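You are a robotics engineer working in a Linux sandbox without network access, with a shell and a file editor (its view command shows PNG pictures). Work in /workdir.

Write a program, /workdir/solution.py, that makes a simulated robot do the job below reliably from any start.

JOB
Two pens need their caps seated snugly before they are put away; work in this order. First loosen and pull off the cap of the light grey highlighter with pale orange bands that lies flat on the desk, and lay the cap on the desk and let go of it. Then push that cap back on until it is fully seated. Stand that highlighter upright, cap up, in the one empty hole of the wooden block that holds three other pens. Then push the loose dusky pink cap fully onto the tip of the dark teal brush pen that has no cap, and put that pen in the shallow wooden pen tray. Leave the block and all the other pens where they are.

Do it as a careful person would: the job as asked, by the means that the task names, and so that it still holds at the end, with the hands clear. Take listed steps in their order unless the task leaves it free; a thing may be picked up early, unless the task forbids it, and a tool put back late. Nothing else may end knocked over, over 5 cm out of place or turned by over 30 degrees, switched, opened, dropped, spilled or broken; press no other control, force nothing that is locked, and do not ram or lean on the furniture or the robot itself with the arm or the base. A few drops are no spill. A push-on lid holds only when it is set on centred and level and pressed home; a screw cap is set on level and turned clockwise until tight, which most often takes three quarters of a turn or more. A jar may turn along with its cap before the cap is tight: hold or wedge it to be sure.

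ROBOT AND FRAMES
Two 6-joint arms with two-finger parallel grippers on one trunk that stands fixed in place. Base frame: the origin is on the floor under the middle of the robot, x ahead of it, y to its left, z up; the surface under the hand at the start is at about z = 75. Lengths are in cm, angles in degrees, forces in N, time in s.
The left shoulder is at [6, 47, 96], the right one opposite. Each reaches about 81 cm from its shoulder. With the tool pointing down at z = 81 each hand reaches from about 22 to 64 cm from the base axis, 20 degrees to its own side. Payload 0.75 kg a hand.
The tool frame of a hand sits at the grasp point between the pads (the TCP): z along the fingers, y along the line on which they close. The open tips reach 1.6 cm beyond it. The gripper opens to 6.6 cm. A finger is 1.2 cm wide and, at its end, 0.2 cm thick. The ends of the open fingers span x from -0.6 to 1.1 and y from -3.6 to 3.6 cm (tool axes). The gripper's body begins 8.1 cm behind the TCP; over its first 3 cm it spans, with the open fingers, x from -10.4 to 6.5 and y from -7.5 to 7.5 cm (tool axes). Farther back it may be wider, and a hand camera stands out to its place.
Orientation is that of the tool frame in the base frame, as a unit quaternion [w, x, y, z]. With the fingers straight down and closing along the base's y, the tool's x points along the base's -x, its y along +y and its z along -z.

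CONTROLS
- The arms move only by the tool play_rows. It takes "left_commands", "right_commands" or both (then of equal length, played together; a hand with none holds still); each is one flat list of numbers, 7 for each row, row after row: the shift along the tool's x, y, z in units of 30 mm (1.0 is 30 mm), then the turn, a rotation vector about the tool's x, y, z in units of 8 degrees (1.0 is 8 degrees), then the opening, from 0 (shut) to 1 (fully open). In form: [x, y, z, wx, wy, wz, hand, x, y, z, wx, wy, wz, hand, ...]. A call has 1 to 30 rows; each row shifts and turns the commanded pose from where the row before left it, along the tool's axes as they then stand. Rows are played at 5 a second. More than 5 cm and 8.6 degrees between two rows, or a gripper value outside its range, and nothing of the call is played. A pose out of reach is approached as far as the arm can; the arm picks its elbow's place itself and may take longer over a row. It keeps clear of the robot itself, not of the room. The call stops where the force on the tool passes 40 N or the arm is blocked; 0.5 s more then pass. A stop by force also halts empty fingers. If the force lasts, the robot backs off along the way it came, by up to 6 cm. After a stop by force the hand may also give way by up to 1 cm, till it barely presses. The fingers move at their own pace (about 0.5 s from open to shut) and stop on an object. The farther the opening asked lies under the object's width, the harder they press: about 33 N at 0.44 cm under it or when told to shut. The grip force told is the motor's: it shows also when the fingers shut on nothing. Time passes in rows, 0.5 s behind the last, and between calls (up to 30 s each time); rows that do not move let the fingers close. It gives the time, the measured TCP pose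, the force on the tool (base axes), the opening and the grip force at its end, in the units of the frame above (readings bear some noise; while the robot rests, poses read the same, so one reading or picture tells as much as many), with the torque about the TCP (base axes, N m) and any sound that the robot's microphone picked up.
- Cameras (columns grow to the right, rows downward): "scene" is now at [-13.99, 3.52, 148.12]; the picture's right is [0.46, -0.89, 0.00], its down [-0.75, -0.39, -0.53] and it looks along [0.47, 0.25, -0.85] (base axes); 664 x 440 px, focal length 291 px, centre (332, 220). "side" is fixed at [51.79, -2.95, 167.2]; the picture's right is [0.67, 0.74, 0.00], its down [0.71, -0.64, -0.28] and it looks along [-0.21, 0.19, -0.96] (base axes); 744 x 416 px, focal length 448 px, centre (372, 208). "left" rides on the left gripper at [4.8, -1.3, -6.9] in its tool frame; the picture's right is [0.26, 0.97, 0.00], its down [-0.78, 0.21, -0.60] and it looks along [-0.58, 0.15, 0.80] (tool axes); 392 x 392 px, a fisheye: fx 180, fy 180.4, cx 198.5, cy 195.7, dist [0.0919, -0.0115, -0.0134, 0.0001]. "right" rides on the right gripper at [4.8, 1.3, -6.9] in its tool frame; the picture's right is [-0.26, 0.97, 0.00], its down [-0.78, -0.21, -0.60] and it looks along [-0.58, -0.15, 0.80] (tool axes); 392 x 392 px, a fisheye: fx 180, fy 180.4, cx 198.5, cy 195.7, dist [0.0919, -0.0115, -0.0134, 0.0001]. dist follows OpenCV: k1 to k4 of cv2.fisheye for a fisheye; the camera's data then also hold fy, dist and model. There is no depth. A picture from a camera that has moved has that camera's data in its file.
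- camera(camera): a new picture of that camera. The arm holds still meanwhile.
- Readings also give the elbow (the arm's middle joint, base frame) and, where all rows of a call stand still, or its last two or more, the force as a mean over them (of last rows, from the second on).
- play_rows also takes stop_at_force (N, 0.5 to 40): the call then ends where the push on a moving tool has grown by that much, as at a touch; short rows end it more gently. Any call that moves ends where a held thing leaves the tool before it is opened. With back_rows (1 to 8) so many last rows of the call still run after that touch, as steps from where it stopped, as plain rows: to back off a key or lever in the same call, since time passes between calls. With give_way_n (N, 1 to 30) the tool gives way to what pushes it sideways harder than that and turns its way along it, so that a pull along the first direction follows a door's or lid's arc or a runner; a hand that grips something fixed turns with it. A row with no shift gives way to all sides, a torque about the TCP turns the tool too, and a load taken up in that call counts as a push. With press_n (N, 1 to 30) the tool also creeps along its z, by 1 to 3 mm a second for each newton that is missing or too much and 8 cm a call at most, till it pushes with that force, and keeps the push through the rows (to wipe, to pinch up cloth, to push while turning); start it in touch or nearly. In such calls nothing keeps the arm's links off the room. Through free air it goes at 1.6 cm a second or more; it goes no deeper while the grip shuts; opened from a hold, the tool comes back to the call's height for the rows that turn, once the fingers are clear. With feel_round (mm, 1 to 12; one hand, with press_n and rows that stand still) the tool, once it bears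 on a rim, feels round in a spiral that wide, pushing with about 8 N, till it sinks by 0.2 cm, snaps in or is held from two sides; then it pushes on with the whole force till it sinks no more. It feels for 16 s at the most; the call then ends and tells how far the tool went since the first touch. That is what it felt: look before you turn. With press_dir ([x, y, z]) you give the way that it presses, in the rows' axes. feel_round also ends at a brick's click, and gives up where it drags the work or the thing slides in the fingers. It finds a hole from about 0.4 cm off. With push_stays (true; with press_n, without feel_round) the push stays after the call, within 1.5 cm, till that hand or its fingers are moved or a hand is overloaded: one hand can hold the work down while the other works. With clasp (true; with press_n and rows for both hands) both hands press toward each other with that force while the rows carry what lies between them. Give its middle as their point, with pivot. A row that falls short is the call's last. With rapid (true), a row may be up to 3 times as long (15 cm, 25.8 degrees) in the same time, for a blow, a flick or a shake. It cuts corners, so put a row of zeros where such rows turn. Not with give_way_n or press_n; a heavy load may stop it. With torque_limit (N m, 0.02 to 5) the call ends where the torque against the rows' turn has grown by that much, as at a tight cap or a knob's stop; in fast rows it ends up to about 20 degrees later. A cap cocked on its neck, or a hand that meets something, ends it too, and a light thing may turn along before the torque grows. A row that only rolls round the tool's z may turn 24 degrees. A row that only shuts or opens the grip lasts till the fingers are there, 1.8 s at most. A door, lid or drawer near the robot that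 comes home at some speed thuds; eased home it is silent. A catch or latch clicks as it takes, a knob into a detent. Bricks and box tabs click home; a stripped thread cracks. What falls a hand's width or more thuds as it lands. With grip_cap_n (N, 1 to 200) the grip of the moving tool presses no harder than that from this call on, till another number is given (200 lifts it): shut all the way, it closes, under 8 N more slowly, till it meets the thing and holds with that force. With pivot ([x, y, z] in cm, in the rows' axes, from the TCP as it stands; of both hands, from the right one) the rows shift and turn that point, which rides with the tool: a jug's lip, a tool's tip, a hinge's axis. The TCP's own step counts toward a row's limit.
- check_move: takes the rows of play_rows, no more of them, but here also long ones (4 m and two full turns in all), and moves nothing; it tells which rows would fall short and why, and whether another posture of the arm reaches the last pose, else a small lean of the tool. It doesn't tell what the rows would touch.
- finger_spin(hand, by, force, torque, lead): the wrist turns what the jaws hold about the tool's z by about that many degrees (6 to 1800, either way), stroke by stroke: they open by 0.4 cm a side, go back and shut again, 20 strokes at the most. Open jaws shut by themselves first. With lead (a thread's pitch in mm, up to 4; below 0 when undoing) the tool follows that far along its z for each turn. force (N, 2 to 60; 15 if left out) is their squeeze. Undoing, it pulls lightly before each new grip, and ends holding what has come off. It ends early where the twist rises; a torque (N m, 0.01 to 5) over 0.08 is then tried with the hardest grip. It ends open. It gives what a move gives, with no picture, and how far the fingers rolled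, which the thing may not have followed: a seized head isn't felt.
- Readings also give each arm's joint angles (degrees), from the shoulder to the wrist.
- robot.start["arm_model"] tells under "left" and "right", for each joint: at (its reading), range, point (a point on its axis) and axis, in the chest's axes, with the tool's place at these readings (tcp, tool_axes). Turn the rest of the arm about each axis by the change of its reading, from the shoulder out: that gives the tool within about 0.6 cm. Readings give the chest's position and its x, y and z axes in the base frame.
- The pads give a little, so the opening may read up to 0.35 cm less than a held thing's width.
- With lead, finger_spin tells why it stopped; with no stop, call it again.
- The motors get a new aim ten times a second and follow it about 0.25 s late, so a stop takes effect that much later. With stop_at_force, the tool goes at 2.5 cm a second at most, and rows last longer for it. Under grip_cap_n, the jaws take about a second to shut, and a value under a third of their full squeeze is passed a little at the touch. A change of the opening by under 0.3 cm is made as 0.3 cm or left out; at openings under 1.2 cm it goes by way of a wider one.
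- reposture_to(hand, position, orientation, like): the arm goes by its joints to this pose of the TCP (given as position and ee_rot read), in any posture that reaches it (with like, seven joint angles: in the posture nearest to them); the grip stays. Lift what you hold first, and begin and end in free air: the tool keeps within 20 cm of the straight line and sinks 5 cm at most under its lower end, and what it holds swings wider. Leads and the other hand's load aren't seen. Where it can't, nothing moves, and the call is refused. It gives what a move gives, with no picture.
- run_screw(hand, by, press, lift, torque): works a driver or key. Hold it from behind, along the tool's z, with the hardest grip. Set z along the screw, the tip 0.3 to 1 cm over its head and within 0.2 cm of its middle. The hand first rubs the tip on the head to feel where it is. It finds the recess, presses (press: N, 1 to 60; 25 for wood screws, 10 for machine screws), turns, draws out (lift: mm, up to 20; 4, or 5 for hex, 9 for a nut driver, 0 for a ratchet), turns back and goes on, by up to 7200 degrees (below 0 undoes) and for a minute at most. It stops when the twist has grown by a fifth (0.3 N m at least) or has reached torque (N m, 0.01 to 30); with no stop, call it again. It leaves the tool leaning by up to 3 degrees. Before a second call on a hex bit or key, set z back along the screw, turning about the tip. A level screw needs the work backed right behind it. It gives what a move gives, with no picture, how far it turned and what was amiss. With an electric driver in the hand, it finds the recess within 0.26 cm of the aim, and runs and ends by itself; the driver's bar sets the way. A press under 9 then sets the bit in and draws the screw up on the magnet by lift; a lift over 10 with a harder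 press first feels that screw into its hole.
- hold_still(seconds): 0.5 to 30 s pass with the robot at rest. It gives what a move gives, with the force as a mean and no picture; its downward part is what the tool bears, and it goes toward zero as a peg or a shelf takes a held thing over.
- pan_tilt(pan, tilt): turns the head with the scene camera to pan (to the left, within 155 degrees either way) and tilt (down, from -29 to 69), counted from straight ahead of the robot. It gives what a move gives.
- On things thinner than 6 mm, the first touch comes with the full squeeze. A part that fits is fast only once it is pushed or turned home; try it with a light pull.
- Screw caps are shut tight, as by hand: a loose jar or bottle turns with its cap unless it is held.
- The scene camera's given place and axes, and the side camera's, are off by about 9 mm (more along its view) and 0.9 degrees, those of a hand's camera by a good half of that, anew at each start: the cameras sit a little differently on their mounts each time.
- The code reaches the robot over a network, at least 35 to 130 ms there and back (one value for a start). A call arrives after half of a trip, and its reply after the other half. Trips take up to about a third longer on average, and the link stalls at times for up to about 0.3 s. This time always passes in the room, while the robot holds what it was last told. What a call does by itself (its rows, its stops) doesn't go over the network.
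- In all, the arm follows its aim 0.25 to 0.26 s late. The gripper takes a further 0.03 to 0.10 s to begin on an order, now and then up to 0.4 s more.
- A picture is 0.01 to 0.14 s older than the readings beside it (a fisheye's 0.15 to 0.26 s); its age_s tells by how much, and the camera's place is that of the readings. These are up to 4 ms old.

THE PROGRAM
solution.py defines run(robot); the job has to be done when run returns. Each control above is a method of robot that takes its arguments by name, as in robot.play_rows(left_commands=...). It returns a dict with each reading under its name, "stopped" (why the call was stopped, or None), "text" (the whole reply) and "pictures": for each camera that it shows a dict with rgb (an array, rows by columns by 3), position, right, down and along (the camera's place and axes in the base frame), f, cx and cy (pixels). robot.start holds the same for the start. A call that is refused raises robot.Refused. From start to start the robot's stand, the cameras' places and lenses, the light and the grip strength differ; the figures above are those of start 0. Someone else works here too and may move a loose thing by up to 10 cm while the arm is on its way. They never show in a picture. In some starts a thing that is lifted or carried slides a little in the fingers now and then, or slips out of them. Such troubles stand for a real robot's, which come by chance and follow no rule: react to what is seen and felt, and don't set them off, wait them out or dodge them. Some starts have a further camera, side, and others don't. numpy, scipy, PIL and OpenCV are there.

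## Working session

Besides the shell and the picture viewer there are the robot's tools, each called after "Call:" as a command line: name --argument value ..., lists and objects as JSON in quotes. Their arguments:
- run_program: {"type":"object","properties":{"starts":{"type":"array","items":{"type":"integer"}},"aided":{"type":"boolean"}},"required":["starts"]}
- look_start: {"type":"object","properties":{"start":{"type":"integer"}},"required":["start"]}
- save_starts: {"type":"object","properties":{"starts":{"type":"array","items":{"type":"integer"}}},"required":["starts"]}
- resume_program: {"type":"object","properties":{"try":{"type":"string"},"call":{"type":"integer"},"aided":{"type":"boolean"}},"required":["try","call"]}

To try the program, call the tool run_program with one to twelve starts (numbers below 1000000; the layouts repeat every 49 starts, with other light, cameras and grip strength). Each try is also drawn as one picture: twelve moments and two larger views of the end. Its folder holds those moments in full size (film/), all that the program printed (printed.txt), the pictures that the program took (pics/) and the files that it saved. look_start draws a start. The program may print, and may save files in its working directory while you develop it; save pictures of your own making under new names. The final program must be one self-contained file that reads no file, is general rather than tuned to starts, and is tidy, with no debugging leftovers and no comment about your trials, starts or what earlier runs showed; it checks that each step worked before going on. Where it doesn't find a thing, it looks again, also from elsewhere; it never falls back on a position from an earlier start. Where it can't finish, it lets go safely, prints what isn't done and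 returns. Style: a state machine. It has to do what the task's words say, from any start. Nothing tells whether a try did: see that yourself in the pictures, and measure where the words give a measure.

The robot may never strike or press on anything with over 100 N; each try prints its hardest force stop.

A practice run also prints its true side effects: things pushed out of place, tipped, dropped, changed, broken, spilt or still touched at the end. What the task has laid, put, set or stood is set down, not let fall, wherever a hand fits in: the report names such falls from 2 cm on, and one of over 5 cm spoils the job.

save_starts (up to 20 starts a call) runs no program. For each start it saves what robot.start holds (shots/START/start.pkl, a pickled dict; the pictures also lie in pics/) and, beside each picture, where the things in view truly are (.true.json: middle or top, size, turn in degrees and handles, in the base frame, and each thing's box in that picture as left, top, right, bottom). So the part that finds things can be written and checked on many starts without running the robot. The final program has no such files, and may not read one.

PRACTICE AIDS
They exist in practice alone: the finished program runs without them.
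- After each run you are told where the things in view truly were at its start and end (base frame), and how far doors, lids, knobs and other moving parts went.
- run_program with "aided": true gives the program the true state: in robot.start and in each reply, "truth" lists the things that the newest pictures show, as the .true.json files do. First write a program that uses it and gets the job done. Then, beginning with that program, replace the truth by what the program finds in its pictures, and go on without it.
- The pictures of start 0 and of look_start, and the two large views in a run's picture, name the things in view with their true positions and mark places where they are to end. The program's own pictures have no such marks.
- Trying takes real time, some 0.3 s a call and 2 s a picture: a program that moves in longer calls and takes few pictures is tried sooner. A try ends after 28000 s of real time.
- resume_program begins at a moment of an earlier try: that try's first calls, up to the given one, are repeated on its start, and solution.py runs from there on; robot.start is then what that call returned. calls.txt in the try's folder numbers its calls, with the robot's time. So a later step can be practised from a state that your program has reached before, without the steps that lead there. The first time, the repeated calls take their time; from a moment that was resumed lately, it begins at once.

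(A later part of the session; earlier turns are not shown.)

```bash
cd /workdir/dev; cat p_find.py p_work.py
```

```text
# ---------------------------------------------------------------- the things and where they are

# Where along a thing it may be pinched, which of its ends is on the camera's side, and how the hand may lean.
Grasp = namedtuple("Grasp", "places facing leans", defaults=[(28, 20, 10)])


class Cap:
    """A loose thing. It lies at a pose on the desk, or has a hold in a hand."""

    def __init__(self, name, pieces, colour, grasp):
        self.name, self.pieces, self.colour, self.grasp = name, pieces, colour, grasp
        self.forms = {False: (Rod(pieces), Rod(pieces))}  # by "capped": the whole shape, and the part that tells it
        self.capped, self.in_doubt = False, False
        self.pose = self.hold = None
        self.last_place, self.wrong_places = None, []

    @property
    def shape(self):
        return self.forms[self.capped][0]

    @property
    def middle(self):
        return self.pose.point(self.shape.centre)

    def balls(self, pose):
        along = np.linspace(self.shape.back, self.shape.front, 9)
        return np.c_[pose.point(np.outer(along, EX)), np.full(9, self.shape.radius)]

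    def unlikely(self, place):
        """What speaks against the thing's lying at a place, in points of a score."""
        far = 0.0 if self.last_place is None else min(norm((place - self.last_place)[:2]), 30)
        return 0.004 * far + 0.2 * sum(norm(place - wrong) < 3.5 for wrong in self.wrong_places)


class Pen(Cap):
    def __init__(self, name, barrel, tip, cap, colour, grasp):
        super().__init__(name, barrel, colour, grasp)
        self.cap, self.tip, self.tip_length = cap, tip, tip[-1][1]
        self.forms = {capped: (Rod(barrel + front), Rod([p for p in barrel if p[0] > -3] + front, behind=None))
                      for capped, front in ((False, tip), (True, cap.pieces))}

    def with_cap_at(self, gap):
        """What shows of the pen and of its cap while the cap's mouth is so far from the shoulder."""
        if gap > self.tip_length:
            return self.forms[False][0], self.cap.shape
        pieces = self.pieces + [piece for piece in self.tip if piece[1] < gap + 0.3]
        return Rod(pieces, before=None), Rod(self.cap.pieces, behind=WOOD if gap > self.tip[-1][0] else pieces[-1][4])

    def above_hole(self, depth):
        """What shows of the pen while its foot is so deep in a hole."""
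        start = self.shape.back + max(depth, 0)
        pieces = [(max(p[0], start), *p[1:]) for p in self.shape.pieces if p[1] > start + 0.2]
        return Rod(pieces, behind=WOOD if depth < 0 else None)


class Holder:
    """The block or the tray."""

    def __init__(self, name):
        self.name, self.known = name, False
        self.pose = self.shape = None


OWN_STAND = (Pose([-11, 0, 42], np.eye(3)), np.array([30, 70, 42.0]))
CELL = 1 / 3
DESK_CELLS = np.moveaxis(np.mgrid[18:70:CELL, -47:47:CELL], 0, -1)


class TopView:
    """The desk as from straight above, at some height over it, with colours as steps from that of the wood."""

    def __init__(self, view, above):
        self.places = np.dstack([DESK_CELLS, np.full(DESK_CELLS.shape[:2], DESK + above)])
        pixels = view.pixels(self.places)
        features, self.clear = view.sample(view.features, pixels), view.sample(view.clear, pixels) > 0.9
        seen = features[self.clear]
        usual = np.median(seen[seen[:, 1] <= np.median(seen[:, 1])], axis=0)
        wooden = self.clear & (np.linalg.norm(features - usual, axis=-1) < 0.3)
        share = ndimage.gaussian_filter(wooden * 1.0, 4 / CELL)[..., None]
        wood = ndimage.gaussian_filter(features * wooden[..., None], (4 / CELL, 4 / CELL, 0))
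        self.steps = features - (wood + 0.02 * usual) / (share + 0.02)

    def streaks(self, colour):
        """The cells that show a narrow thing of a colour."""
        strength = self.steps @ unit(colour)
        ridge = ndimage.gaussian_filter(strength, 0.7) - ndimage.gaussian_filter(strength, 2.5)
        return self.clear & (likeness(self.steps, np.array(colour)) > 0.3) & (ridge > 0.1 * norm(colour))

    def bare(self):
        return self.clear & (np.linalg.norm(ndimage.gaussian_filter(self.steps, (1, 1, 0)), axis=-1) < 0.22)


def search(view, shape, anchor, places, count):
    """The best level poses of a shape that put its anchor point near one of the places: (score, pose)."""
    if not len(places):
        return []
    places = places[::1 + len(places) // 1000]
    turns = np.array([rotation(UP * angle) for angle in rad(np.arange(0, 360, 6.0))])
    origins, turns = (places[:, None] - turns @ anchor).reshape(-1, 3), np.tile(turns, (len(places), 1, 1))
    scores, middles, found = view.score(shape, origins, turns), origins + turns @ shape.centre, []
    for _ in range(count):
        k = scores.argmax()
        found.append(view.climb(shape, Pose(origins[k], turns[k]), (0.8, 0.4, 0, 0, 0, 4), pull=0.003, seeds=200))
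        scores[(np.linalg.norm(middles - middles[k], axis=1) < 3) & (turns[:, :, 0] @ turns[k, :, 0] > 0.9)] = -1
    return found


def best_of(matches):
    return max(matches, key=lambda match: match[0], default=(-np.inf, None))


def inside(points, pose, half):
    """Whether points lie over a rectangle."""
    return (np.abs(pose.local(points)[..., :2]) < half[:2]).all(-1)


class Desk:
    """What is known about the desk."""

    def __init__(self):
        marker_cap = Cap("highlighter's cap", MARKER_CAP, SLATE, Grasp((2.1,), -1))
        brush_cap = Cap("pink cap", BRUSH_CAP, PINK, Grasp((2.8,), -1))
        self.marker = Pen("highlighter", MARKER_BARREL, MARKER_TIP, marker_cap, GREY, Grasp((-3.5, -4.2, -5.0), 1))
        self.brush = Pen("brush pen", BRUSH_BARREL, BRUSH_TIP, brush_cap, TEAL, Grasp((-2.2, -1.6, -3.2), 1))
        self.marker.capped = True
        self.block, self.tray = Holder("block"), Holder("tray")
        self.hole = None  # where along the block its empty hole is
        self.lane = None  # from where to where across the tray its floor is free
        self.bare = None  # the cells where nothing lies

    def things(self):
        return [self.marker, self.marker.cap, self.brush, self.brush.cap]

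    def boxes(self, filled=False):
        """The obstacles, with the block's hole empty or filled: {name: (pose, half size)}."""
        if self.block.pose is None or self.tray.pose is None:
            return {"stand": OWN_STAND, "unseen": (level((50, 0, DESK), 0), np.array([28, 60, 16.0]))}
        block, pens = self.block.pose, HOLES if filled else HOLES[HOLES != self.hole]
        return {"stand": OWN_STAND,
                "block": (block.shifted(-BLOCK_HALF[2] * UP), BLOCK_HALF),
                "pens": (slid(block, (pens[0] + pens[-1]) / 2).shifted(UP * PENS_ABOVE / 2),
                         np.array([(pens[-1] - pens[0]) / 2 + 0.7, 0.9, PENS_ABOVE / 2])),
                "tray": (self.tray.pose.shifted(-UP * TRAY_RIM / 2), np.r_[TRAY_HALF + 0.5, TRAY_RIM / 2])}

    def find_holders(self, view):
        """Looks for the block and the tray unless they are known, and tells whether both are."""
        if not self.block.known:
            self.find_block(view)
        if not self.tray.known:
            self.find_tray(view)
        return self.block.known and self.tray.known

    def find_block(self, view):
        top = TopView(view, 2 * BLOCK_HALF[2] + 4)
        places, matches = top.places[top.streaks(DARK)], []
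        for _, pose in search(view, block_shape(HOLES[0]), np.array([HOLES[-1], 0, 4]), places, 5):
            matches += [(*view.climb(block_shape(hole), slid(pose, shift), (0.4, 0.5, 0, 0, 0, 6), 0.003, 200), hole)
                        for hole, shift in product(HOLES, (0, -2.6))]
        for _, pose, _ in sorted(matches, key=lambda match: match[0])[-1:]:
            matches += [(*view.climb(block_shape(hole), pose, (1.5, 1.0, 0, 0, 0, 15), 0.001, 4000), hole)
                        for hole in HOLES]
        score, *found = best_of(matches)
        if score > 0.5:
            self.block.pose, self.hole = found
            self.block.shape, self.block.known = block_shape(self.hole), True

    def find_tray(self, view):
        top = TopView(view, TRAY_RIM)
        pens = top.places.reshape(-1, 3)[ndimage.gaussian_filter(top.streaks(TEAL) * 1.0, 4 / CELL).argmax()]
        places = top.places[::2, ::2].reshape(-1, 3)
        places = places[np.linalg.norm(places - pens, axis=1) < 9]
        score, pose = best_of(search(view, TRAY_SHAPE, np.zeros(3), places, 8))
        if score < 0.42:
            return
        floor = pose.local(top.places[inside(top.places, pose, TRAY_HALF - [4, 1.5]) & ~top.bare()])[:, 1]
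        counts, steps = np.histogram(floor, np.arange(-TRAY_HALF[1], TRAY_HALF[1] + 0.1, 0.5))
        taken = np.r_[-TRAY_HALF[1], steps[:-1][counts > 2 / CELL ** 2] + 0.25, TRAY_HALF[1]]
        widest = np.diff(taken).argmax()
        self.lane = taken[widest:widest + 2]
        self.tray.pose, self.tray.shape, self.tray.known = pose, TRAY_SHAPE, True

    def with_other_pens(self, places, margin):
        """Whether places are in the block or, within a margin, in the filled part of the tray."""
        across_tray = self.tray.pose.local(places)[..., 1]
        in_lane = (across_tray > self.lane[0] + margin) & (across_tray < self.lane[1] - margin)
        return (inside(places, self.block.pose, BLOCK_HALF)
                | inside(places, self.tray.pose, TRAY_HALF + margin) & ~in_lane)

    def find(self, thing, view, near=None):
        """Looks for a thing, anywhere or only near a place, and notes where it most likely lies."""
        shape, margin = thing.shape, 0.6 if near is None else 3.0
        top = TopView(view, shape.radius)
        places = top.places[top.streaks(thing.colour)]
        places = places[~self.with_other_pens(places, margin)]
        if near is not None:
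            places = places[np.linalg.norm(places - near, axis=1) < 14]
        _, pose = best_of((score - thing.unlikely(pose.point(shape.centre)), pose)
                          for score, pose in search(view, shape, shape.centre, places, 8)
                          if score > 0.33 and not self.with_other_pens(pose.point(shape.centre), margin))
        thing.pose = pose or thing.pose
        return pose is not None

    def mouth(self):
        return self.block.pose.point(self.hole * EX)

    def marker_at_hole(self):
        """Whether the highlighter was last had over the hole."""
        return self.marker.last_place is not None and norm((self.marker.last_place - self.mouth())[:2]) < 3

    def clearance(self):
        """A function that tells how far points on the desk are from everything else."""
        places = np.dstack([DESK_CELLS, np.full(DESK_CELLS.shape[:2], DESK)])
        free = (self.bare & ~inside(places, self.tray.pose, TRAY_HALF + 0.5)
                & ~inside(places, self.block.pose, BLOCK_HALF + 3))
        for thing in self.things():
            for ball in thing.balls(thing.pose) if thing.pose else []:
                free &= np.linalg.norm(places - ball[:3], axis=-1) > 1.5
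        distance = ndimage.distance_transform_edt(np.pad(free, 1))[1:-1, 1:-1] * CELL
        return lambda points: ndimage.map_coordinates(distance, (points[:, :2] - DESK_CELLS[0, 0]).T / CELL, order=1)


# ---------------------------------------------------------------- looking with the hands

HAND_SLACK, HOLD_SLACK = (0.8, 0.8, 0.8, 3, 3, 3), (0.4, 0.08, 0.15, 0, 4, 1.2)
FAR, NEAR, IN_HAND = (1.8, 1.8, 1.2, 0, 4, 5), (0.7, 0.6, 0.6, 0, 3, 3), (0.9, 0.08, 0.2, 0, 5, 1.2)
SURE = 0.55  # the share of its outline that a thing has to show before it is picked up


class Look:
    """Pictures from hand cameras, and the hands and their loads as bodies that the pictures place."""

    def __init__(self, rig, *arms):
        self.hands = {arm: Body(arm.hand, HAND_SLACK) for arm in arms}
        self.views, self.loads, self.sights = {}, {}, []
        for arm in arms:
            picture = rig.robot.camera(camera=arm.side)["pictures"][arm.side]
            self.views[arm] = View(picture, Body(arm.mount, parent=self.hands[arm]))
            for sign in (1, -1):
                self.views[arm].hide(arm.hand.point((FINGER_HULL + EY * arm.width / 2) * [1, sign, 1]))
            if arm.load:
                pinched = arm.load.hold.local(PINCH)[0]
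                grip = Body(slid(arm.load.hold, pinched), HOLD_SLACK, self.hands[arm])
                self.loads[arm] = Body(slid(HERE, -pinched), parent=grip)

    def add(self, arm, shape, body, seen):
        """Fits all bodies anew, with a shape that shows in one hand's picture as if it were at a pose."""
        sight = Sight(self.views[arm], shape, body)
        sight.measure(seen, 2.5)
        self.sights.append(sight)
        fit(self.sights)

    def see(self, arm, shape, body, slack, least=0.0, name=None):
        """Looks for a shape about its body, and adds it if it shows so well. One with a name has to."""
        score, seen = self.views[arm].climb(shape, body.place(), slack)
        if score >= least:
            self.add(arm, shape, body, seen)
        elif name:
            raise Trouble(f"the {name} does not show where it should be")
        return score >= least

    def see_holder(self, arm, holder, body, slack):
        holder.known = False
        holder.known = self.see(arm, holder.shape, body, slack, 0.3, holder.name)

    def see_load(self, arm, shape=None):
        return self.see(arm, shape or arm.load.shape, self.loads[arm], IN_HAND, 0.25, arm.load.name)

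    def keep(self):
        """Takes over what the pictures have shown of the hands and their holds."""
        for arm, hand in self.hands.items():
            arm.bias = arm.pose.inverse() * hand.pose
            if arm.load:
                arm.load.hold = upright(hand.pose.inverse() * self.loads[arm].place(), -UP)


def calibrate(arm, sightings):
    """Finds how a hand's camera sits on its mount from the fingertips in its pictures: (picture, opening)."""
    slack = (0.5, 0.5, 0.5, 0.3, 0.3, 0.3)
    tool = Body(HERE, slack)
    sights = [Sight(View(picture, Body(arm.mount)), fingertips(width), tool) for picture, width in sightings]
    for sight in sights:
        sight.measure(sight.view.climb(sight.shape, HERE, slack)[1], 2.5)
    fit(sights)
    arm.mount = tool.pose.inverse() * arm.mount


# ---------------------------------------------------------------- picking up and laying down

def hold_for(place, facing, lean):
    """The pose of a rod in a hand that pinches it at a place along it."""
    axes = grasp_frame(facing * EX, -UP, lean)
    return Pose(place * EX - axes @ PINCH, axes).inverse()


def centred(hold, depth=None):
    """A hold as the shut fingers leave it: midway between them, and maybe at a depth beyond PINCH."""
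    pinched = hold.local(PINCH)[0]
    axis = unit(hold.R[:, 0] * [1, 0, 1])
    middle = hold.point(pinched * EX) * [1, 0, 1]
    pose = upright(Pose(middle, np.column_stack([axis, EY, np.cross(axis, EY)])), -UP)
    return slid(pose if depth is None else Pose(PINCH - depth * pose.R[:, 2], pose.R), -pinched)


Pick = namedtuple("Pick", "ease arm hold roll")


class Hands:
    """Picks things up from the desk and lays them down."""

    def __init__(self, rig, desk):
        self.rig, self.desk = rig, desk

    def ease(self, arm, goal, width=None):
        """How well an arm can take a pose: the degrees left to its limits, less where it comes near something."""
        q = arm.chain.posture(goal)
        if q is None:
            return -90.0
        room = self.rig.room(arm.balls(q, width, loaded=False), but="tray")
        return min(arm.chain.margin(q), 20.0) - 15 * max(0.0, 1.2 - room)

    def plan_pick(self, arm, pose, grasp):
        """The easiest way to pinch a rod that lies at a pose."""
        best = Pick(-np.inf, arm, None, 0)
        for (rank, place), lean, roll in product(enumerate(grasp.places), grasp.leans, (0, 10, -10, 18, -18)):
            cost = 2.0 * rank + 0.25 * (28 - lean) + 0.35 * abs(roll)
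            if 20 - cost > best.ease:
                hold, rod = hold_for(place, grasp.facing, lean), rolled(upright(pose, UP), roll)
                ease = min(self.ease(arm, rod.shifted(above * rod.R[:, 2]) * hold.inverse(), width)
                           for above, width in ((0, 2.4), (8, 5.5)))
                worth = min(ease, 8) + 0.2 * ease + 8 - cost
                if ease > 1 and worth > best.ease:
                    best = Pick(worth, arm, hold, roll)
        return best

    @staticmethod
    def match(view, thing):
        """The best match of a thing about its pose, either way round: score, capped, pose as thought, pose as seen."""
        matches = []
        for capped, turned in product(thing.forms if thing.in_doubt else [thing.capped], (False, True)):
            shape, mark = thing.forms[capped]
            thought = thing.pose.turned(rotation(UP * np.pi * turned), thing.middle)
            score, seen = view.climb(shape, thought, FAR)
            matches.append(((score + view.rate(mark, seen)) / 2 - 0.03 * turned, capped, thought, seen))
        return best_of(matches)

    def recognise(self, arm, thing):
        """From above a thing: checks that it is the right one, and finds how it lies."""
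        look = Look(self.rig, arm)
        view = look.views[arm]
        score, capped, thought, seen = self.match(view, thing)
        if score < SURE:
            thing.wrong_places.append(thing.middle)
            if self.desk.find(thing, view, thing.middle):
                score, capped, thought, seen = self.match(view, thing)
        if score < SURE:
            raise Trouble(f"the {thing.name} does not lie where it was seen")
        thing.capped, thing.in_doubt, thing.wrong_places = capped, False, []
        body = Body(thought, (1.0, 1.0, 0.03, 0, 0.5, 4))
        look.add(arm, thing.shape, body, seen)
        look.keep()
        thing.pose = body.pose
        thing.last_place = thing.middle

    def over(self, thing, pick, above):
        rod = rolled(upright(thing.pose, UP), pick.roll)
        return rod.shifted(above * rod.R[:, 2]) * pick.hold.inverse()

    def hover(self, thing, pick):
        """Goes over a thing and looks. Tells whether it is as it was thought to be."""
        arm, goal, capped = pick.arm, self.over(thing, pick, 8), thing.capped
        self.rig.grip(arm, 5.5)
        self.rig.travel(arm, goal)
        self.recognise(arm, thing)
        far, turn = goal.gap(self.over(thing, pick, 8))
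        return far < 3 and turn < 12 and capped == thing.capped

    def pinch(self, thing, pick):
        """Comes down on a thing by sight, shuts the fingers with their tips on the desk and lifts it."""
        rig, arm = self.rig, pick.arm
        for above, width in ((3.5, 4.5), (1.3, 2.8)):
            rig.grip(arm, width)
            rig.move({arm: self.over(thing, pick, above)}, 0.25, 2)
            look, body = Look(rig, arm), Body(thing.pose, (0.3, 0.3, 0.03, 0, 0.5, 2))
            look.see(arm, thing.shape, body, NEAR, 0.45, thing.name)
            look.keep()
            thing.pose = body.pose
        rig.move({arm: self.over(thing, pick, 1.0)}, 0.15, 2)
        rig.move({arm: self.over(thing, pick, -0.1)}, free=False)
        rig.play({arm: [arm.rest(arm.q, -8 * UP)] * 2})
        rig.grip(arm, 0)
        thing.hold, thing.pose = centred(arm.hand.inverse() * thing.pose, 0.1), None
        if not 0.6 < arm.width < 1.7:
            raise Trouble(f"the fingers missed the {thing.name}")
        arm.load = thing
        rig.move({arm: arm.hand.shifted(4.5 * UP)}, free=False)
        look = Look(rig, arm)
        look.see_load(arm)
        look.keep()

    def any_pick(self, thing):
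        """The easiest way for any empty hand to pinch a thing anywhere."""
        shape = thing.shape
        places = shape.centre[0] + np.array([0, -0.25, 0.25, -0.45, 0.45]) * (shape.front - shape.back - 2)
        pick = best_of(self.plan_pick(arm, thing.pose, Grasp(places, facing))
                       for arm in self.rig.arms if not arm.load for facing in (1, -1))
        if pick[0] == -np.inf:
            thing.wrong_places.append(thing.middle)
            raise Trouble(f"the {thing.name} is out of reach")
        return pick

    def bring_in_reach(self, arm, thing, grasp):
        """Where an arm cannot pinch a thing as it lies, any hand lays it elsewhere."""
        if thing.pose is None:
            raise Trouble(f"the {thing.name} has yet to be found")
        for _ in range(4):
            if self.plan_pick(arm, thing.pose, grasp).hold:
                return
            pick = self.any_pick(thing)
            if self.hover(thing, pick):
                self.pinch(thing, pick)
                self.lay(pick.arm, (arm, grasp))
        raise Trouble(f"the {thing.name} cannot be brought in reach")

    def take(self, arm, thing, grasp=None):
        grasp = grasp or thing.grasp
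        for _ in range(4):
            if arm.load is not thing:
                self.bring_in_reach(arm, thing, grasp)
                pick = self.plan_pick(arm, thing.pose, grasp)
                if self.hover(thing, pick):
                    self.pinch(thing, pick)
        if arm.load is not thing:
            raise Trouble(f"the {thing.name} is not as it was seen")

    @staticmethod
    def lose(arm):
        """Notes that an arm's load has left the fingers."""
        thing, arm.load = arm.load, None
        thing.last_place, thing.in_doubt = (arm.hand * thing.hold).point(thing.shape.centre), True

    def free_place(self, arm, then):
        """A pose on the open desk for an arm's load, from which (arm, grasp) can take it again."""
        thing, other = arm.load, self.rig.other(arm)
        clearance, others, now = self.desk.clearance(), other.balls(other.q), (arm.hand * thing.hold).p
        options = []
        for x, y, turn in product(range(26, 50, 3), range(-30, 50, 3), range(0, 360, 30)):
            pose = slid(level((x, y, DESK + thing.shape.radius), turn), -thing.shape.centre[0])
            room = clearance(thing.balls(pose)).min()
            if room > 3:
                options.append((2 * min(room, 7) - 0.15 * norm(pose.p - now), pose))
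        best = (-np.inf, None)
        for worth, pose in sorted(options, key=lambda option: -option[0]):
            if worth + 20 < best[0] + 4:
                break
            goal = pose * thing.hold.inverse()
            ease = self.ease(arm, goal)
            if ease < 2 or worth + ease < best[0]:
                continue
            crowded = ball_gap(arm.balls(arm.chain.posture(goal)), others) < 3
            worth += min(ease, self.plan_pick(then[0], pose, then[1]).ease) - 4 * crowded
            best = best_of([best, (worth, pose)])
        if best[1] is None:
            raise Trouble(f"there is no place for the {thing.name}")
        return best[1]

    def lay(self, arm, then=None):
        """Lays an arm's load on the open desk."""
        thing = arm.load
        pose = self.free_place(arm, then or (arm, Grasp((thing.hold.local(PINCH)[0],), np.sign(thing.hold.R[0, 0]))))
        self.rig.travel(arm, pose.shifted(3.5 * UP) * thing.hold.inverse())
        self.set_down(arm, pose)
        self.recognise(arm, thing)

    def lay_here(self, arm):
        """Lays an arm's load on whatever is under it."""
        thing = arm.load
        now = arm.hand * thing.hold
        pose = level(np.r_[now.p[:2], DESK + thing.shape.radius], np.degrees(np.arctan2(now.R[1, 0], now.R[0, 0])))
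        self.rig.move({arm: Pose(now.p, pose.R) * thing.hold.inverse()}, free=False)
        self.set_down(arm, pose)

    def set_down(self, arm, pose):
        """Lowers an arm's load till it rests near a pose, lets go of it and rises."""
        thing = arm.load
        if not self.rig.touch_down(arm, pose * thing.hold.inverse(), 3.5):
            raise Trouble(f"nothing bears the {thing.name}")
        lying = arm.hand * thing.hold
        arm.bias = arm.pose.inverse() * arm.hand.shifted(UP * (pose.p[2] - lying.point(thing.shape.centre)[2]))
        thing.pose, arm.load = Pose(np.r_[lying.p[:2], pose.p[2]], pose.R), None
        self.rig.grip(arm, arm.width + 1.2)
        self.rig.move({arm: arm.hand.shifted(3 * UP)}, free=False)
        self.rig.grip(arm, 5.5)
        self.rig.move({arm: arm.hand.shifted(3 * UP)})
```

```bash
cd /workdir/dev; cat p_cap.py p_put.py
```

```text
# ---------------------------------------------------------------- pulling a cap off and pushing it on

class Capping:
    """One hand holds a pen and the other its cap, face to face over the desk."""

    def __init__(self, hands, pen, pen_arm):
        self.hands, self.rig, self.pen, self.cap = hands, hands.rig, pen, pen.cap
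        self.pen_arm, self.cap_arm = pen_arm, hands.rig.other(pen_arm)

    def poses(self):
        return self.pen_arm.hand * self.pen.hold, self.cap_arm.hand * self.cap.hold

    def misfit(self):
        """The cap's mouth against the pen's shoulder: cm along the pen, cm aside, degrees of tilt."""
        pen, cap = self.poses()
        mouth = pen.local(cap.p)
        return mouth[0], norm(mouth[1:]), angle_between(pen.R[:, 0], cap.R[:, 0])

    def joined(self):
        """Whether the cap in the one hand may be over the tip in the other."""
        if self.cap_arm.load is not self.cap:
            return False
        gap, aside, _ = self.misfit()
        return -2 < gap < self.pen.tip_length + 1 and aside < 2

    def plan(self):
        """Poses of pen and cap, joined, that both arms reach well and that their cameras see from two sides."""
        clearance, best = self.hands.desk.clearance(), (-np.inf, None, None)
        towards = 90 * self.cap_arm.outward[1]
        for x, y, turn in product((30, 36), (-14, -8, -2, 4, 10), (-20, 0, 20)):
            frame, options = level((x, y, DESK + 9), towards + turn), []
            for arm, thing in ((self.pen_arm, self.pen), (self.cap_arm, self.cap)):
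                options.append([])
                for roll in range(-60, 61, 15):
                    pose = rolled(frame, roll)
                    q = arm.chain.posture(pose * thing.hold.inverse())
                    if arm.chain.margin(q) < 3:
                        continue
                    balls = arm.balls(q, 2.0, loaded=False)
                    if height(balls) > 3.5 and self.rig.room(balls) > 2.5:
                        backdrop = clearance(pose.point([[0, 0, -9 / pose.R[2, 2]]]))[0]
                        options[-1].append((min(arm.chain.margin(q), 22), min(backdrop, 5), roll, pose, balls))
            for pen, cap in product(*options):
                worth = (min(pen[0], cap[0]) + pen[1] + cap[1] + min(clearance(frame.p[None])[0], 8)
                         - 0.15 * abs(abs(pen[2] - cap[2]) - 90))
                if 70 < abs(pen[2] - cap[2]) < 110 and worth > best[0] and ball_gap(pen[4], cap[4]) > 1.2:
                    best = (worth, pen[3], cap[3])
        if best[1] is None:
            raise Trouble("there is no room for both hands to work")
        return best[1:]

    def clasp(self):
        """The empty hand takes hold of the cap that is on the pen."""
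        rig, arm, pen, cap = self.rig, self.cap_arm, self.pen, self.cap
        cap.hold = hold_for(cap.grasp.places[0], cap.grasp.facing, 28)
        pen_pose, cap_pose = self.plan()
        rig.travel(self.pen_arm, pen_pose * pen.hold.inverse())
        rig.grip(arm, 5.0)
        rig.travel(arm, cap_pose.shifted(7 * cap_pose.R[:, 2]) * cap.hold.inverse())
        for above, width, slack in ((3, 4.5, FAR), (1.2, 3.0, NEAR), (-0.15, 3.0, NEAR), (-0.15, 2.2, NEAR)):
            look = Look(rig, self.pen_arm, arm)
            look.see_load(self.pen_arm)
            look.see(arm, pen.shape, look.loads[self.pen_arm], slack, 0.35, pen.name)
            look.keep()
            seat = upright(self.poses()[0], cap_pose.R[:, 2])
            rig.grip(arm, width)
            rig.move({arm: seat.shifted(above * seat.R[:, 2]) * cap.hold.inverse()}, 0.12, 2)
        rig.grip(arm, 0)
        if not 0.6 < arm.width < 1.7:
            raise Trouble(f"the fingers missed the {cap.name}")
        cap.hold = centred(arm.hand.inverse() * self.poses()[0])
        arm.load, pen.capped, pen.in_doubt = cap, False, True

    def observe(self, slack=NEAR, close=True):
        """Both cameras look at both things. Gives the misfit, and whether both cameras saw it."""
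        pen_arm, cap_arm = self.pen_arm, self.cap_arm
        look, (pen, cap) = Look(self.rig, pen_arm, cap_arm), self.pen.with_cap_at(self.misfit()[0])
        look.see_load(pen_arm, pen)
        look.see_load(cap_arm, cap)
        look.see(cap_arm, pen, look.loads[pen_arm], slack, 0.25, self.pen.name)
        from_both_sides = close and look.see(pen_arm, cap, look.loads[cap_arm], slack, 0.3)
        look.keep()
        return *self.misfit(), from_both_sides

    def align(self, gap, free=True):
        """Takes the cap onto the pen's axis, its mouth so far from the shoulder."""
        pen, cap = self.poses()
        goal = self.cap_arm.hand.turned(turning(cap.R[:, 0], pen.R[:, 0]), cap.p).shifted(pen.point(gap * EX) - cap.p)
        self.rig.move({self.cap_arm: goal}, 0.1, 3, free)

    def draw_apart(self, stays=None):
        """Draws the cap straight off the tip, starting from poses of the hands."""
        goals = dict(stays or {arm: arm.hand for arm in self.rig.arms})
        goals[self.cap_arm] = goals[self.cap_arm].shifted(self.poses()[0].R[:, 0] * (self.pen.tip_length + 2.5))
        self.rig.move(goals, free=False)

    def pull_off(self):
        rig, axis = self.rig, self.poses()[0].R[:, 0]
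        stays = {arm: arm.hand for arm in rig.arms}
        parted = rig.squeeze({self.pen_arm: -axis, self.cap_arm: axis}, np.arange(2, 21.0),
                             lambda: "pop" in rig.sounds or self.misfit()[0] > 1.2)
        if not parted:
            self.let_go()
            raise Trouble(f"the {self.cap.name} does not come off")
        self.draw_apart(stays)
        if self.observe(close=False)[0] < self.pen.tip_length:
            raise Trouble(f"the {self.cap.name} is not clear of the pen")
        self.pen.in_doubt = False

    def meet(self):
        """Brings pen and cap face to face."""
        pen_pose, cap_pose = self.plan()
        self.rig.travel(self.pen_arm, pen_pose * self.pen.hold.inverse())
        self.rig.travel(self.cap_arm, slid(cap_pose, self.pen.tip_length + 2.8) * self.cap.hold.inverse())
        self.observe(FAR, False)

    def thread(self):
        """Slides the cap over the tip by sight: on while they are in line, back where the rim catches."""
        wanted = clear = self.pen.tip_length + 0.7
        self.pen.in_doubt = True
        for _ in range(30):
            self.align(wanted, free=wanted > self.pen.tip_length)
            gap, aside, tilt, from_both_sides = self.observe()
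            if gap < 0.7 and aside < 0.25:
                return
            if aside > 0.4:
                wanted = clear
            elif aside > 0.2 or gap > wanted + 0.45:
                wanted = min(gap + 0.5, clear)
            elif tilt < 2.5 and (wanted < clear or aside < 0.12 and from_both_sides):
                wanted = max(min(wanted, gap) - 1.2, 0.1)
        raise Trouble(f"the {self.cap.name} does not go over the tip")

    def press(self):
        """Pushes the cap home till it snaps, and leaves it on the pen."""
        rig = self.rig
        for _ in range(3):
            axis = self.poses()[0].R[:, 0]
            snapped = rig.squeeze({self.pen_arm: axis, self.cap_arm: -axis}, np.arange(4, 27.0, 2),
                                  lambda: "snap" in rig.sounds)
            rig.play({arm: [arm.rest(arm.q)] * 2 for arm in rig.arms})
            if self.observe()[0] < 0.4 and snapped:
                self.let_go()
                self.pen.in_doubt = False
                return
            self.align(0.3, free=False)
        raise Trouble(f"the {self.cap.name} does not snap on")

    def let_go(self):
        """The cap stays on the pen, and its hand withdraws."""
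        arm, away = self.cap_arm, self.poses()[1].R @ [0.4, 0, 1]
        arm.load, self.pen.capped = None, True
        self.rig.play({arm: [arm.rest(arm.q)] * 2 for arm in self.rig.arms})
        self.rig.grip(arm, 3.5)
        self.rig.move({arm: arm.hand.shifted(6 * away)}, free=False)


# ---------------------------------------------------------------- putting the pens away

STANDING_GRASP = Grasp((-2.0,), -1, (28, 22))
HOLDER_FAR, HOLDER_NEAR = (1.8, 1.8, 1.2, 3, 3, 5), (0.5, 0.5, 0.5, 2, 2, 2)
HOLDER_SLACK = (0.5, 0.5, 0.02, 0.2, 0.2, 3)


class Standing:
    """One hand stands the highlighter in the block's empty hole while the other one's camera watches from the side."""

    def __init__(self, hands, arm):
        self.hands, self.rig, self.desk = hands, hands.rig, hands.desk
        self.pen, self.arm, self.watcher = hands.desk.marker, arm, hands.rig.other(arm)
        self.behind = None  # the direction from which the hand comes

    def pen_at(self, above):
        """The pen upright, with its foot so far over the hole's mouth."""
        return Pose(self.desk.mouth() + (above - self.pen.shape.back) * UP, turning(EX, UP))

    def hand_at(self, above, behind):
        return upright(self.pen_at(above), behind) * self.pen.hold.inverse()

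    def misfit(self):
        """The pen against the hole: cm that its foot is over the mouth, cm aside at the mouth, degrees of tilt."""
        pen, mouth = self.arm.hand * self.pen.hold, self.desk.mouth()
        foot = pen.point(self.pen.shape.back * EX)
        nearest = pen.point(max(self.pen.shape.back, pen.local(mouth)[0]) * EX)
        return foot[2] - mouth[2], norm((nearest - mouth)[:2]), angle_between(pen.R[:, 0], UP)

    def plan(self):
        def ease(behind):
            return min(self.hands.ease(self.arm, self.hand_at(above, behind), 3.6) for above in (4, 0, -HOLE_DEPTH))

        free_end = self.desk.block.pose.R[:, 0] * np.sign(self.desk.hole)
        worth, self.behind = best_of((ease(way) + 4 * way @ free_end, way) for way in map(heading, range(0, 360, 10)))
        if worth < 0:
            raise Trouble("the hole is out of reach")

    def watch(self):
        """Takes the other hand's camera to where it sees the hole across the first one's line of sight."""
        arm, best = self.watcher, (-np.inf, None)
        self.plan()
        others = np.vstack([self.arm.balls(self.arm.chain.posture(self.hand_at(above, self.behind)))
                            for above in (4, -HOLE_DEPTH)])
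        for turn, spin in product((-110, -95, -80, -65, 65, 80, 95, 110), range(-60, 61, 20)):
            way = rotation(UP * rad(turn)) @ -self.behind * np.cos(rad(38)) - UP * np.sin(rad(38))
            right = unit(np.cross(way, UP))
            axes = np.column_stack([right, np.cross(way, right), way]) @ rotation(UP * rad(spin)) @ rotation(EX * -0.4)
            goal = Pose(self.desk.mouth() + 3 * UP - 20 * way, axes) * arm.mount.inverse()
            ease = self.hands.ease(arm, goal, 6.6)
            if ease > 0:
                balls = arm.balls(arm.chain.posture(goal), 6.6)
                room = min(ball_gap(balls, others), self.rig.room(balls), 5)
                best = best_of([best, (ease + 6 * room - 0.2 * abs(abs(turn) - 90) - 0.08 * abs(spin), goal)])
        if best[1] is None:
            raise Trouble("the hole cannot be watched")
        self.rig.grip(arm, 6.6)
        self.rig.travel(arm, best[1])
        self.observe([arm], HOLDER_FAR)

    def observe(self, arms, slack):
        """Looks at the block, and with the holding hand also at the pen."""
        look, block = Look(self.rig, *arms), self.desk.block
        body = Body(block.pose, HOLDER_SLACK)
        for arm in arms:
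            look.see_holder(arm, block, body, slack)
        if self.arm in arms:
            showing = self.pen.above_hole(-self.misfit()[0])
            look.see(self.watcher, showing, look.loads[self.arm], NEAR, 0.25, self.pen.name)
            look.see(self.arm, showing, look.loads[self.arm], (0.2, 0.08, 0.2, 0, 1, 1))
        look.keep()
        block.pose = body.pose
        self.rig.boxes = self.desk.boxes()
        return look

    def insert(self):
        """Lowers the pen into the hole by sight, going on only while it is in line."""
        rig, arm, both = self.rig, self.arm, [self.watcher, self.arm]
        self.plan()
        rig.travel(arm, self.hand_at(3.5, self.behind).shifted(2.5 * self.behind))
        self.observe(both, HOLDER_FAR)
        wanted = clear = 0.9
        for _ in range(18):
            rig.move({arm: self.hand_at(wanted, self.behind)}, 0.1, 2 if wanted > 0 else 1, wanted > 0)
            self.observe(both, HOLDER_NEAR)
            above, aside, tilt = self.misfit()
            if above < 0.65 - HOLE_DEPTH and aside < 0.5:
                return
            if aside > 0.5 or (wanted < 0 and above > -0.3):
                wanted = clear
            elif wanted < 0 or (aside < 0.12 and tilt < 2.5):
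                wanted = max(min(wanted, above) - 2.05, 0.2 - HOLE_DEPTH)
        raise Trouble(f"the {self.pen.name} does not go into the hole")

    def lift_out(self):
        """Lifts the pen clear of the block, if it is in or at the hole."""
        above, aside, _ = self.misfit()
        if above < 2 and aside < 2.5:
            self.rig.move({self.arm: self.arm.hand.shifted((2.5 - above) * UP)}, free=False)

    def let_go(self):
        """Opens the hand, draws it back, and checks that the pen stands."""
        arm = self.arm
        self.rig.play({arm: [arm.rest(arm.q)]})
        arm.load, self.pen.last_place = None, self.desk.mouth()
        self.rig.grip(arm, 3.6)
        self.rig.move({arm: arm.hand.shifted(6 * self.behind + 2 * UP)}, free=False)
        if not self.stands():
            raise Trouble(f"the {self.pen.name} does not stand in the hole")

    def stands(self):
        """Whether the watching camera shows the pen in the hole, all the way down and with its cap on."""
        view, home = self.observe([self.watcher], HOLDER_NEAR).views[self.watcher], self.pen_at(-HOLE_DEPTH)
        score, pose = view.climb(self.pen.above_hole(HOLE_DEPTH), home, (0.3, 0.2, 0.2, 0, 2, 2))
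        return score > 0.4 and norm(pose.p - home.p) < 1.0


class Laying:
    """One hand lays the brush pen on the free part of the tray's floor, by sight of the rim."""

    def __init__(self, hands, arm):
        self.hands, self.rig, self.desk = hands, hands.rig, hands.desk
        self.pen, self.arm, self.tray = hands.desk.brush, arm, hands.desk.tray.pose

    def leeway(self, pose):
        """How far the pen, at a pose in the tray's frame, is from the walls at its ends and from what is beside it."""
        points = self.pen.balls(pose)[:, :2]
        beside = min(points[:, 1].min() - self.desk.lane[0], self.desk.lane[1] - points[:, 1].max())
        return TRAY_HALF[0] - np.abs(points[:, 0]).max() - 0.5 * abs(pose.R[1, 0]), beside - self.pen.shape.radius

    def plan(self):
        """A pose for the pen in the tray's frame. Lying a little aslant, it has more room at its ends."""
        middle, best = (0, self.desk.lane.mean(), TRAY_FLOOR - TRAY_RIM + self.pen.shape.radius), (-np.inf, None)
        for slant, turn in product(range(-22, 23, 2), (0, 180)):
            pose = slid(level(middle, slant + turn), -self.pen.shape.centre[0])
            ends, beside = self.leeway(pose)
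            ease = self.hands.ease(self.arm, self.tray * pose * self.pen.hold.inverse())
            if beside > 0.5 and ease > 1:
                best = best_of([best, (min(ends, beside - 0.2) + 0.01 * ease, pose)])
        if best[1] is None:
            raise Trouble("the tray has no free place in reach")
        return best[1]

    def observe(self, slack):
        look, body = Look(self.rig, self.arm), Body(self.tray, HOLDER_SLACK)
        look.see_holder(self.arm, self.desk.tray, body, slack)
        if self.arm.load:
            look.see_load(self.arm)
        look.keep()
        self.tray = body.pose
        return look

    def lay(self):
        rig, arm, pen, place = self.rig, self.arm, self.pen, self.plan()
        rig.travel(arm, (self.tray * place).shifted(4.7 * UP) * pen.hold.inverse())
        for above, slack in ((3.0, HOLDER_FAR), (1.8, HOLDER_NEAR), (1.5, HOLDER_NEAR)):
            self.observe(slack)
            rig.move({arm: (self.tray * place).shifted(above * UP) * pen.hold.inverse()}, 0.15, 2)
        self.hands.set_down(arm, self.tray * place)
        if not self.lies_inside():
            raise Trouble(f"the {pen.name} lies on the tray's rim")

    def lies_inside(self):
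        """From above the tray: whether the capped pen lies within its walls."""
        pen = self.pen
        look, body = self.observe(HOLDER_NEAR), Body(pen.pose, (1, 1, 0.3, 0, 3, 5))
        look.see(self.arm, pen.shape, body, (1, 1, 0.3, 0, 2, 4), 0.45, pen.name)
        pen.pose = body.pose
        pen.last_place = pen.middle
        return inside(pen.balls(pen.pose)[:, :3], self.tray, TRAY_HALF + 0.2).all()
```

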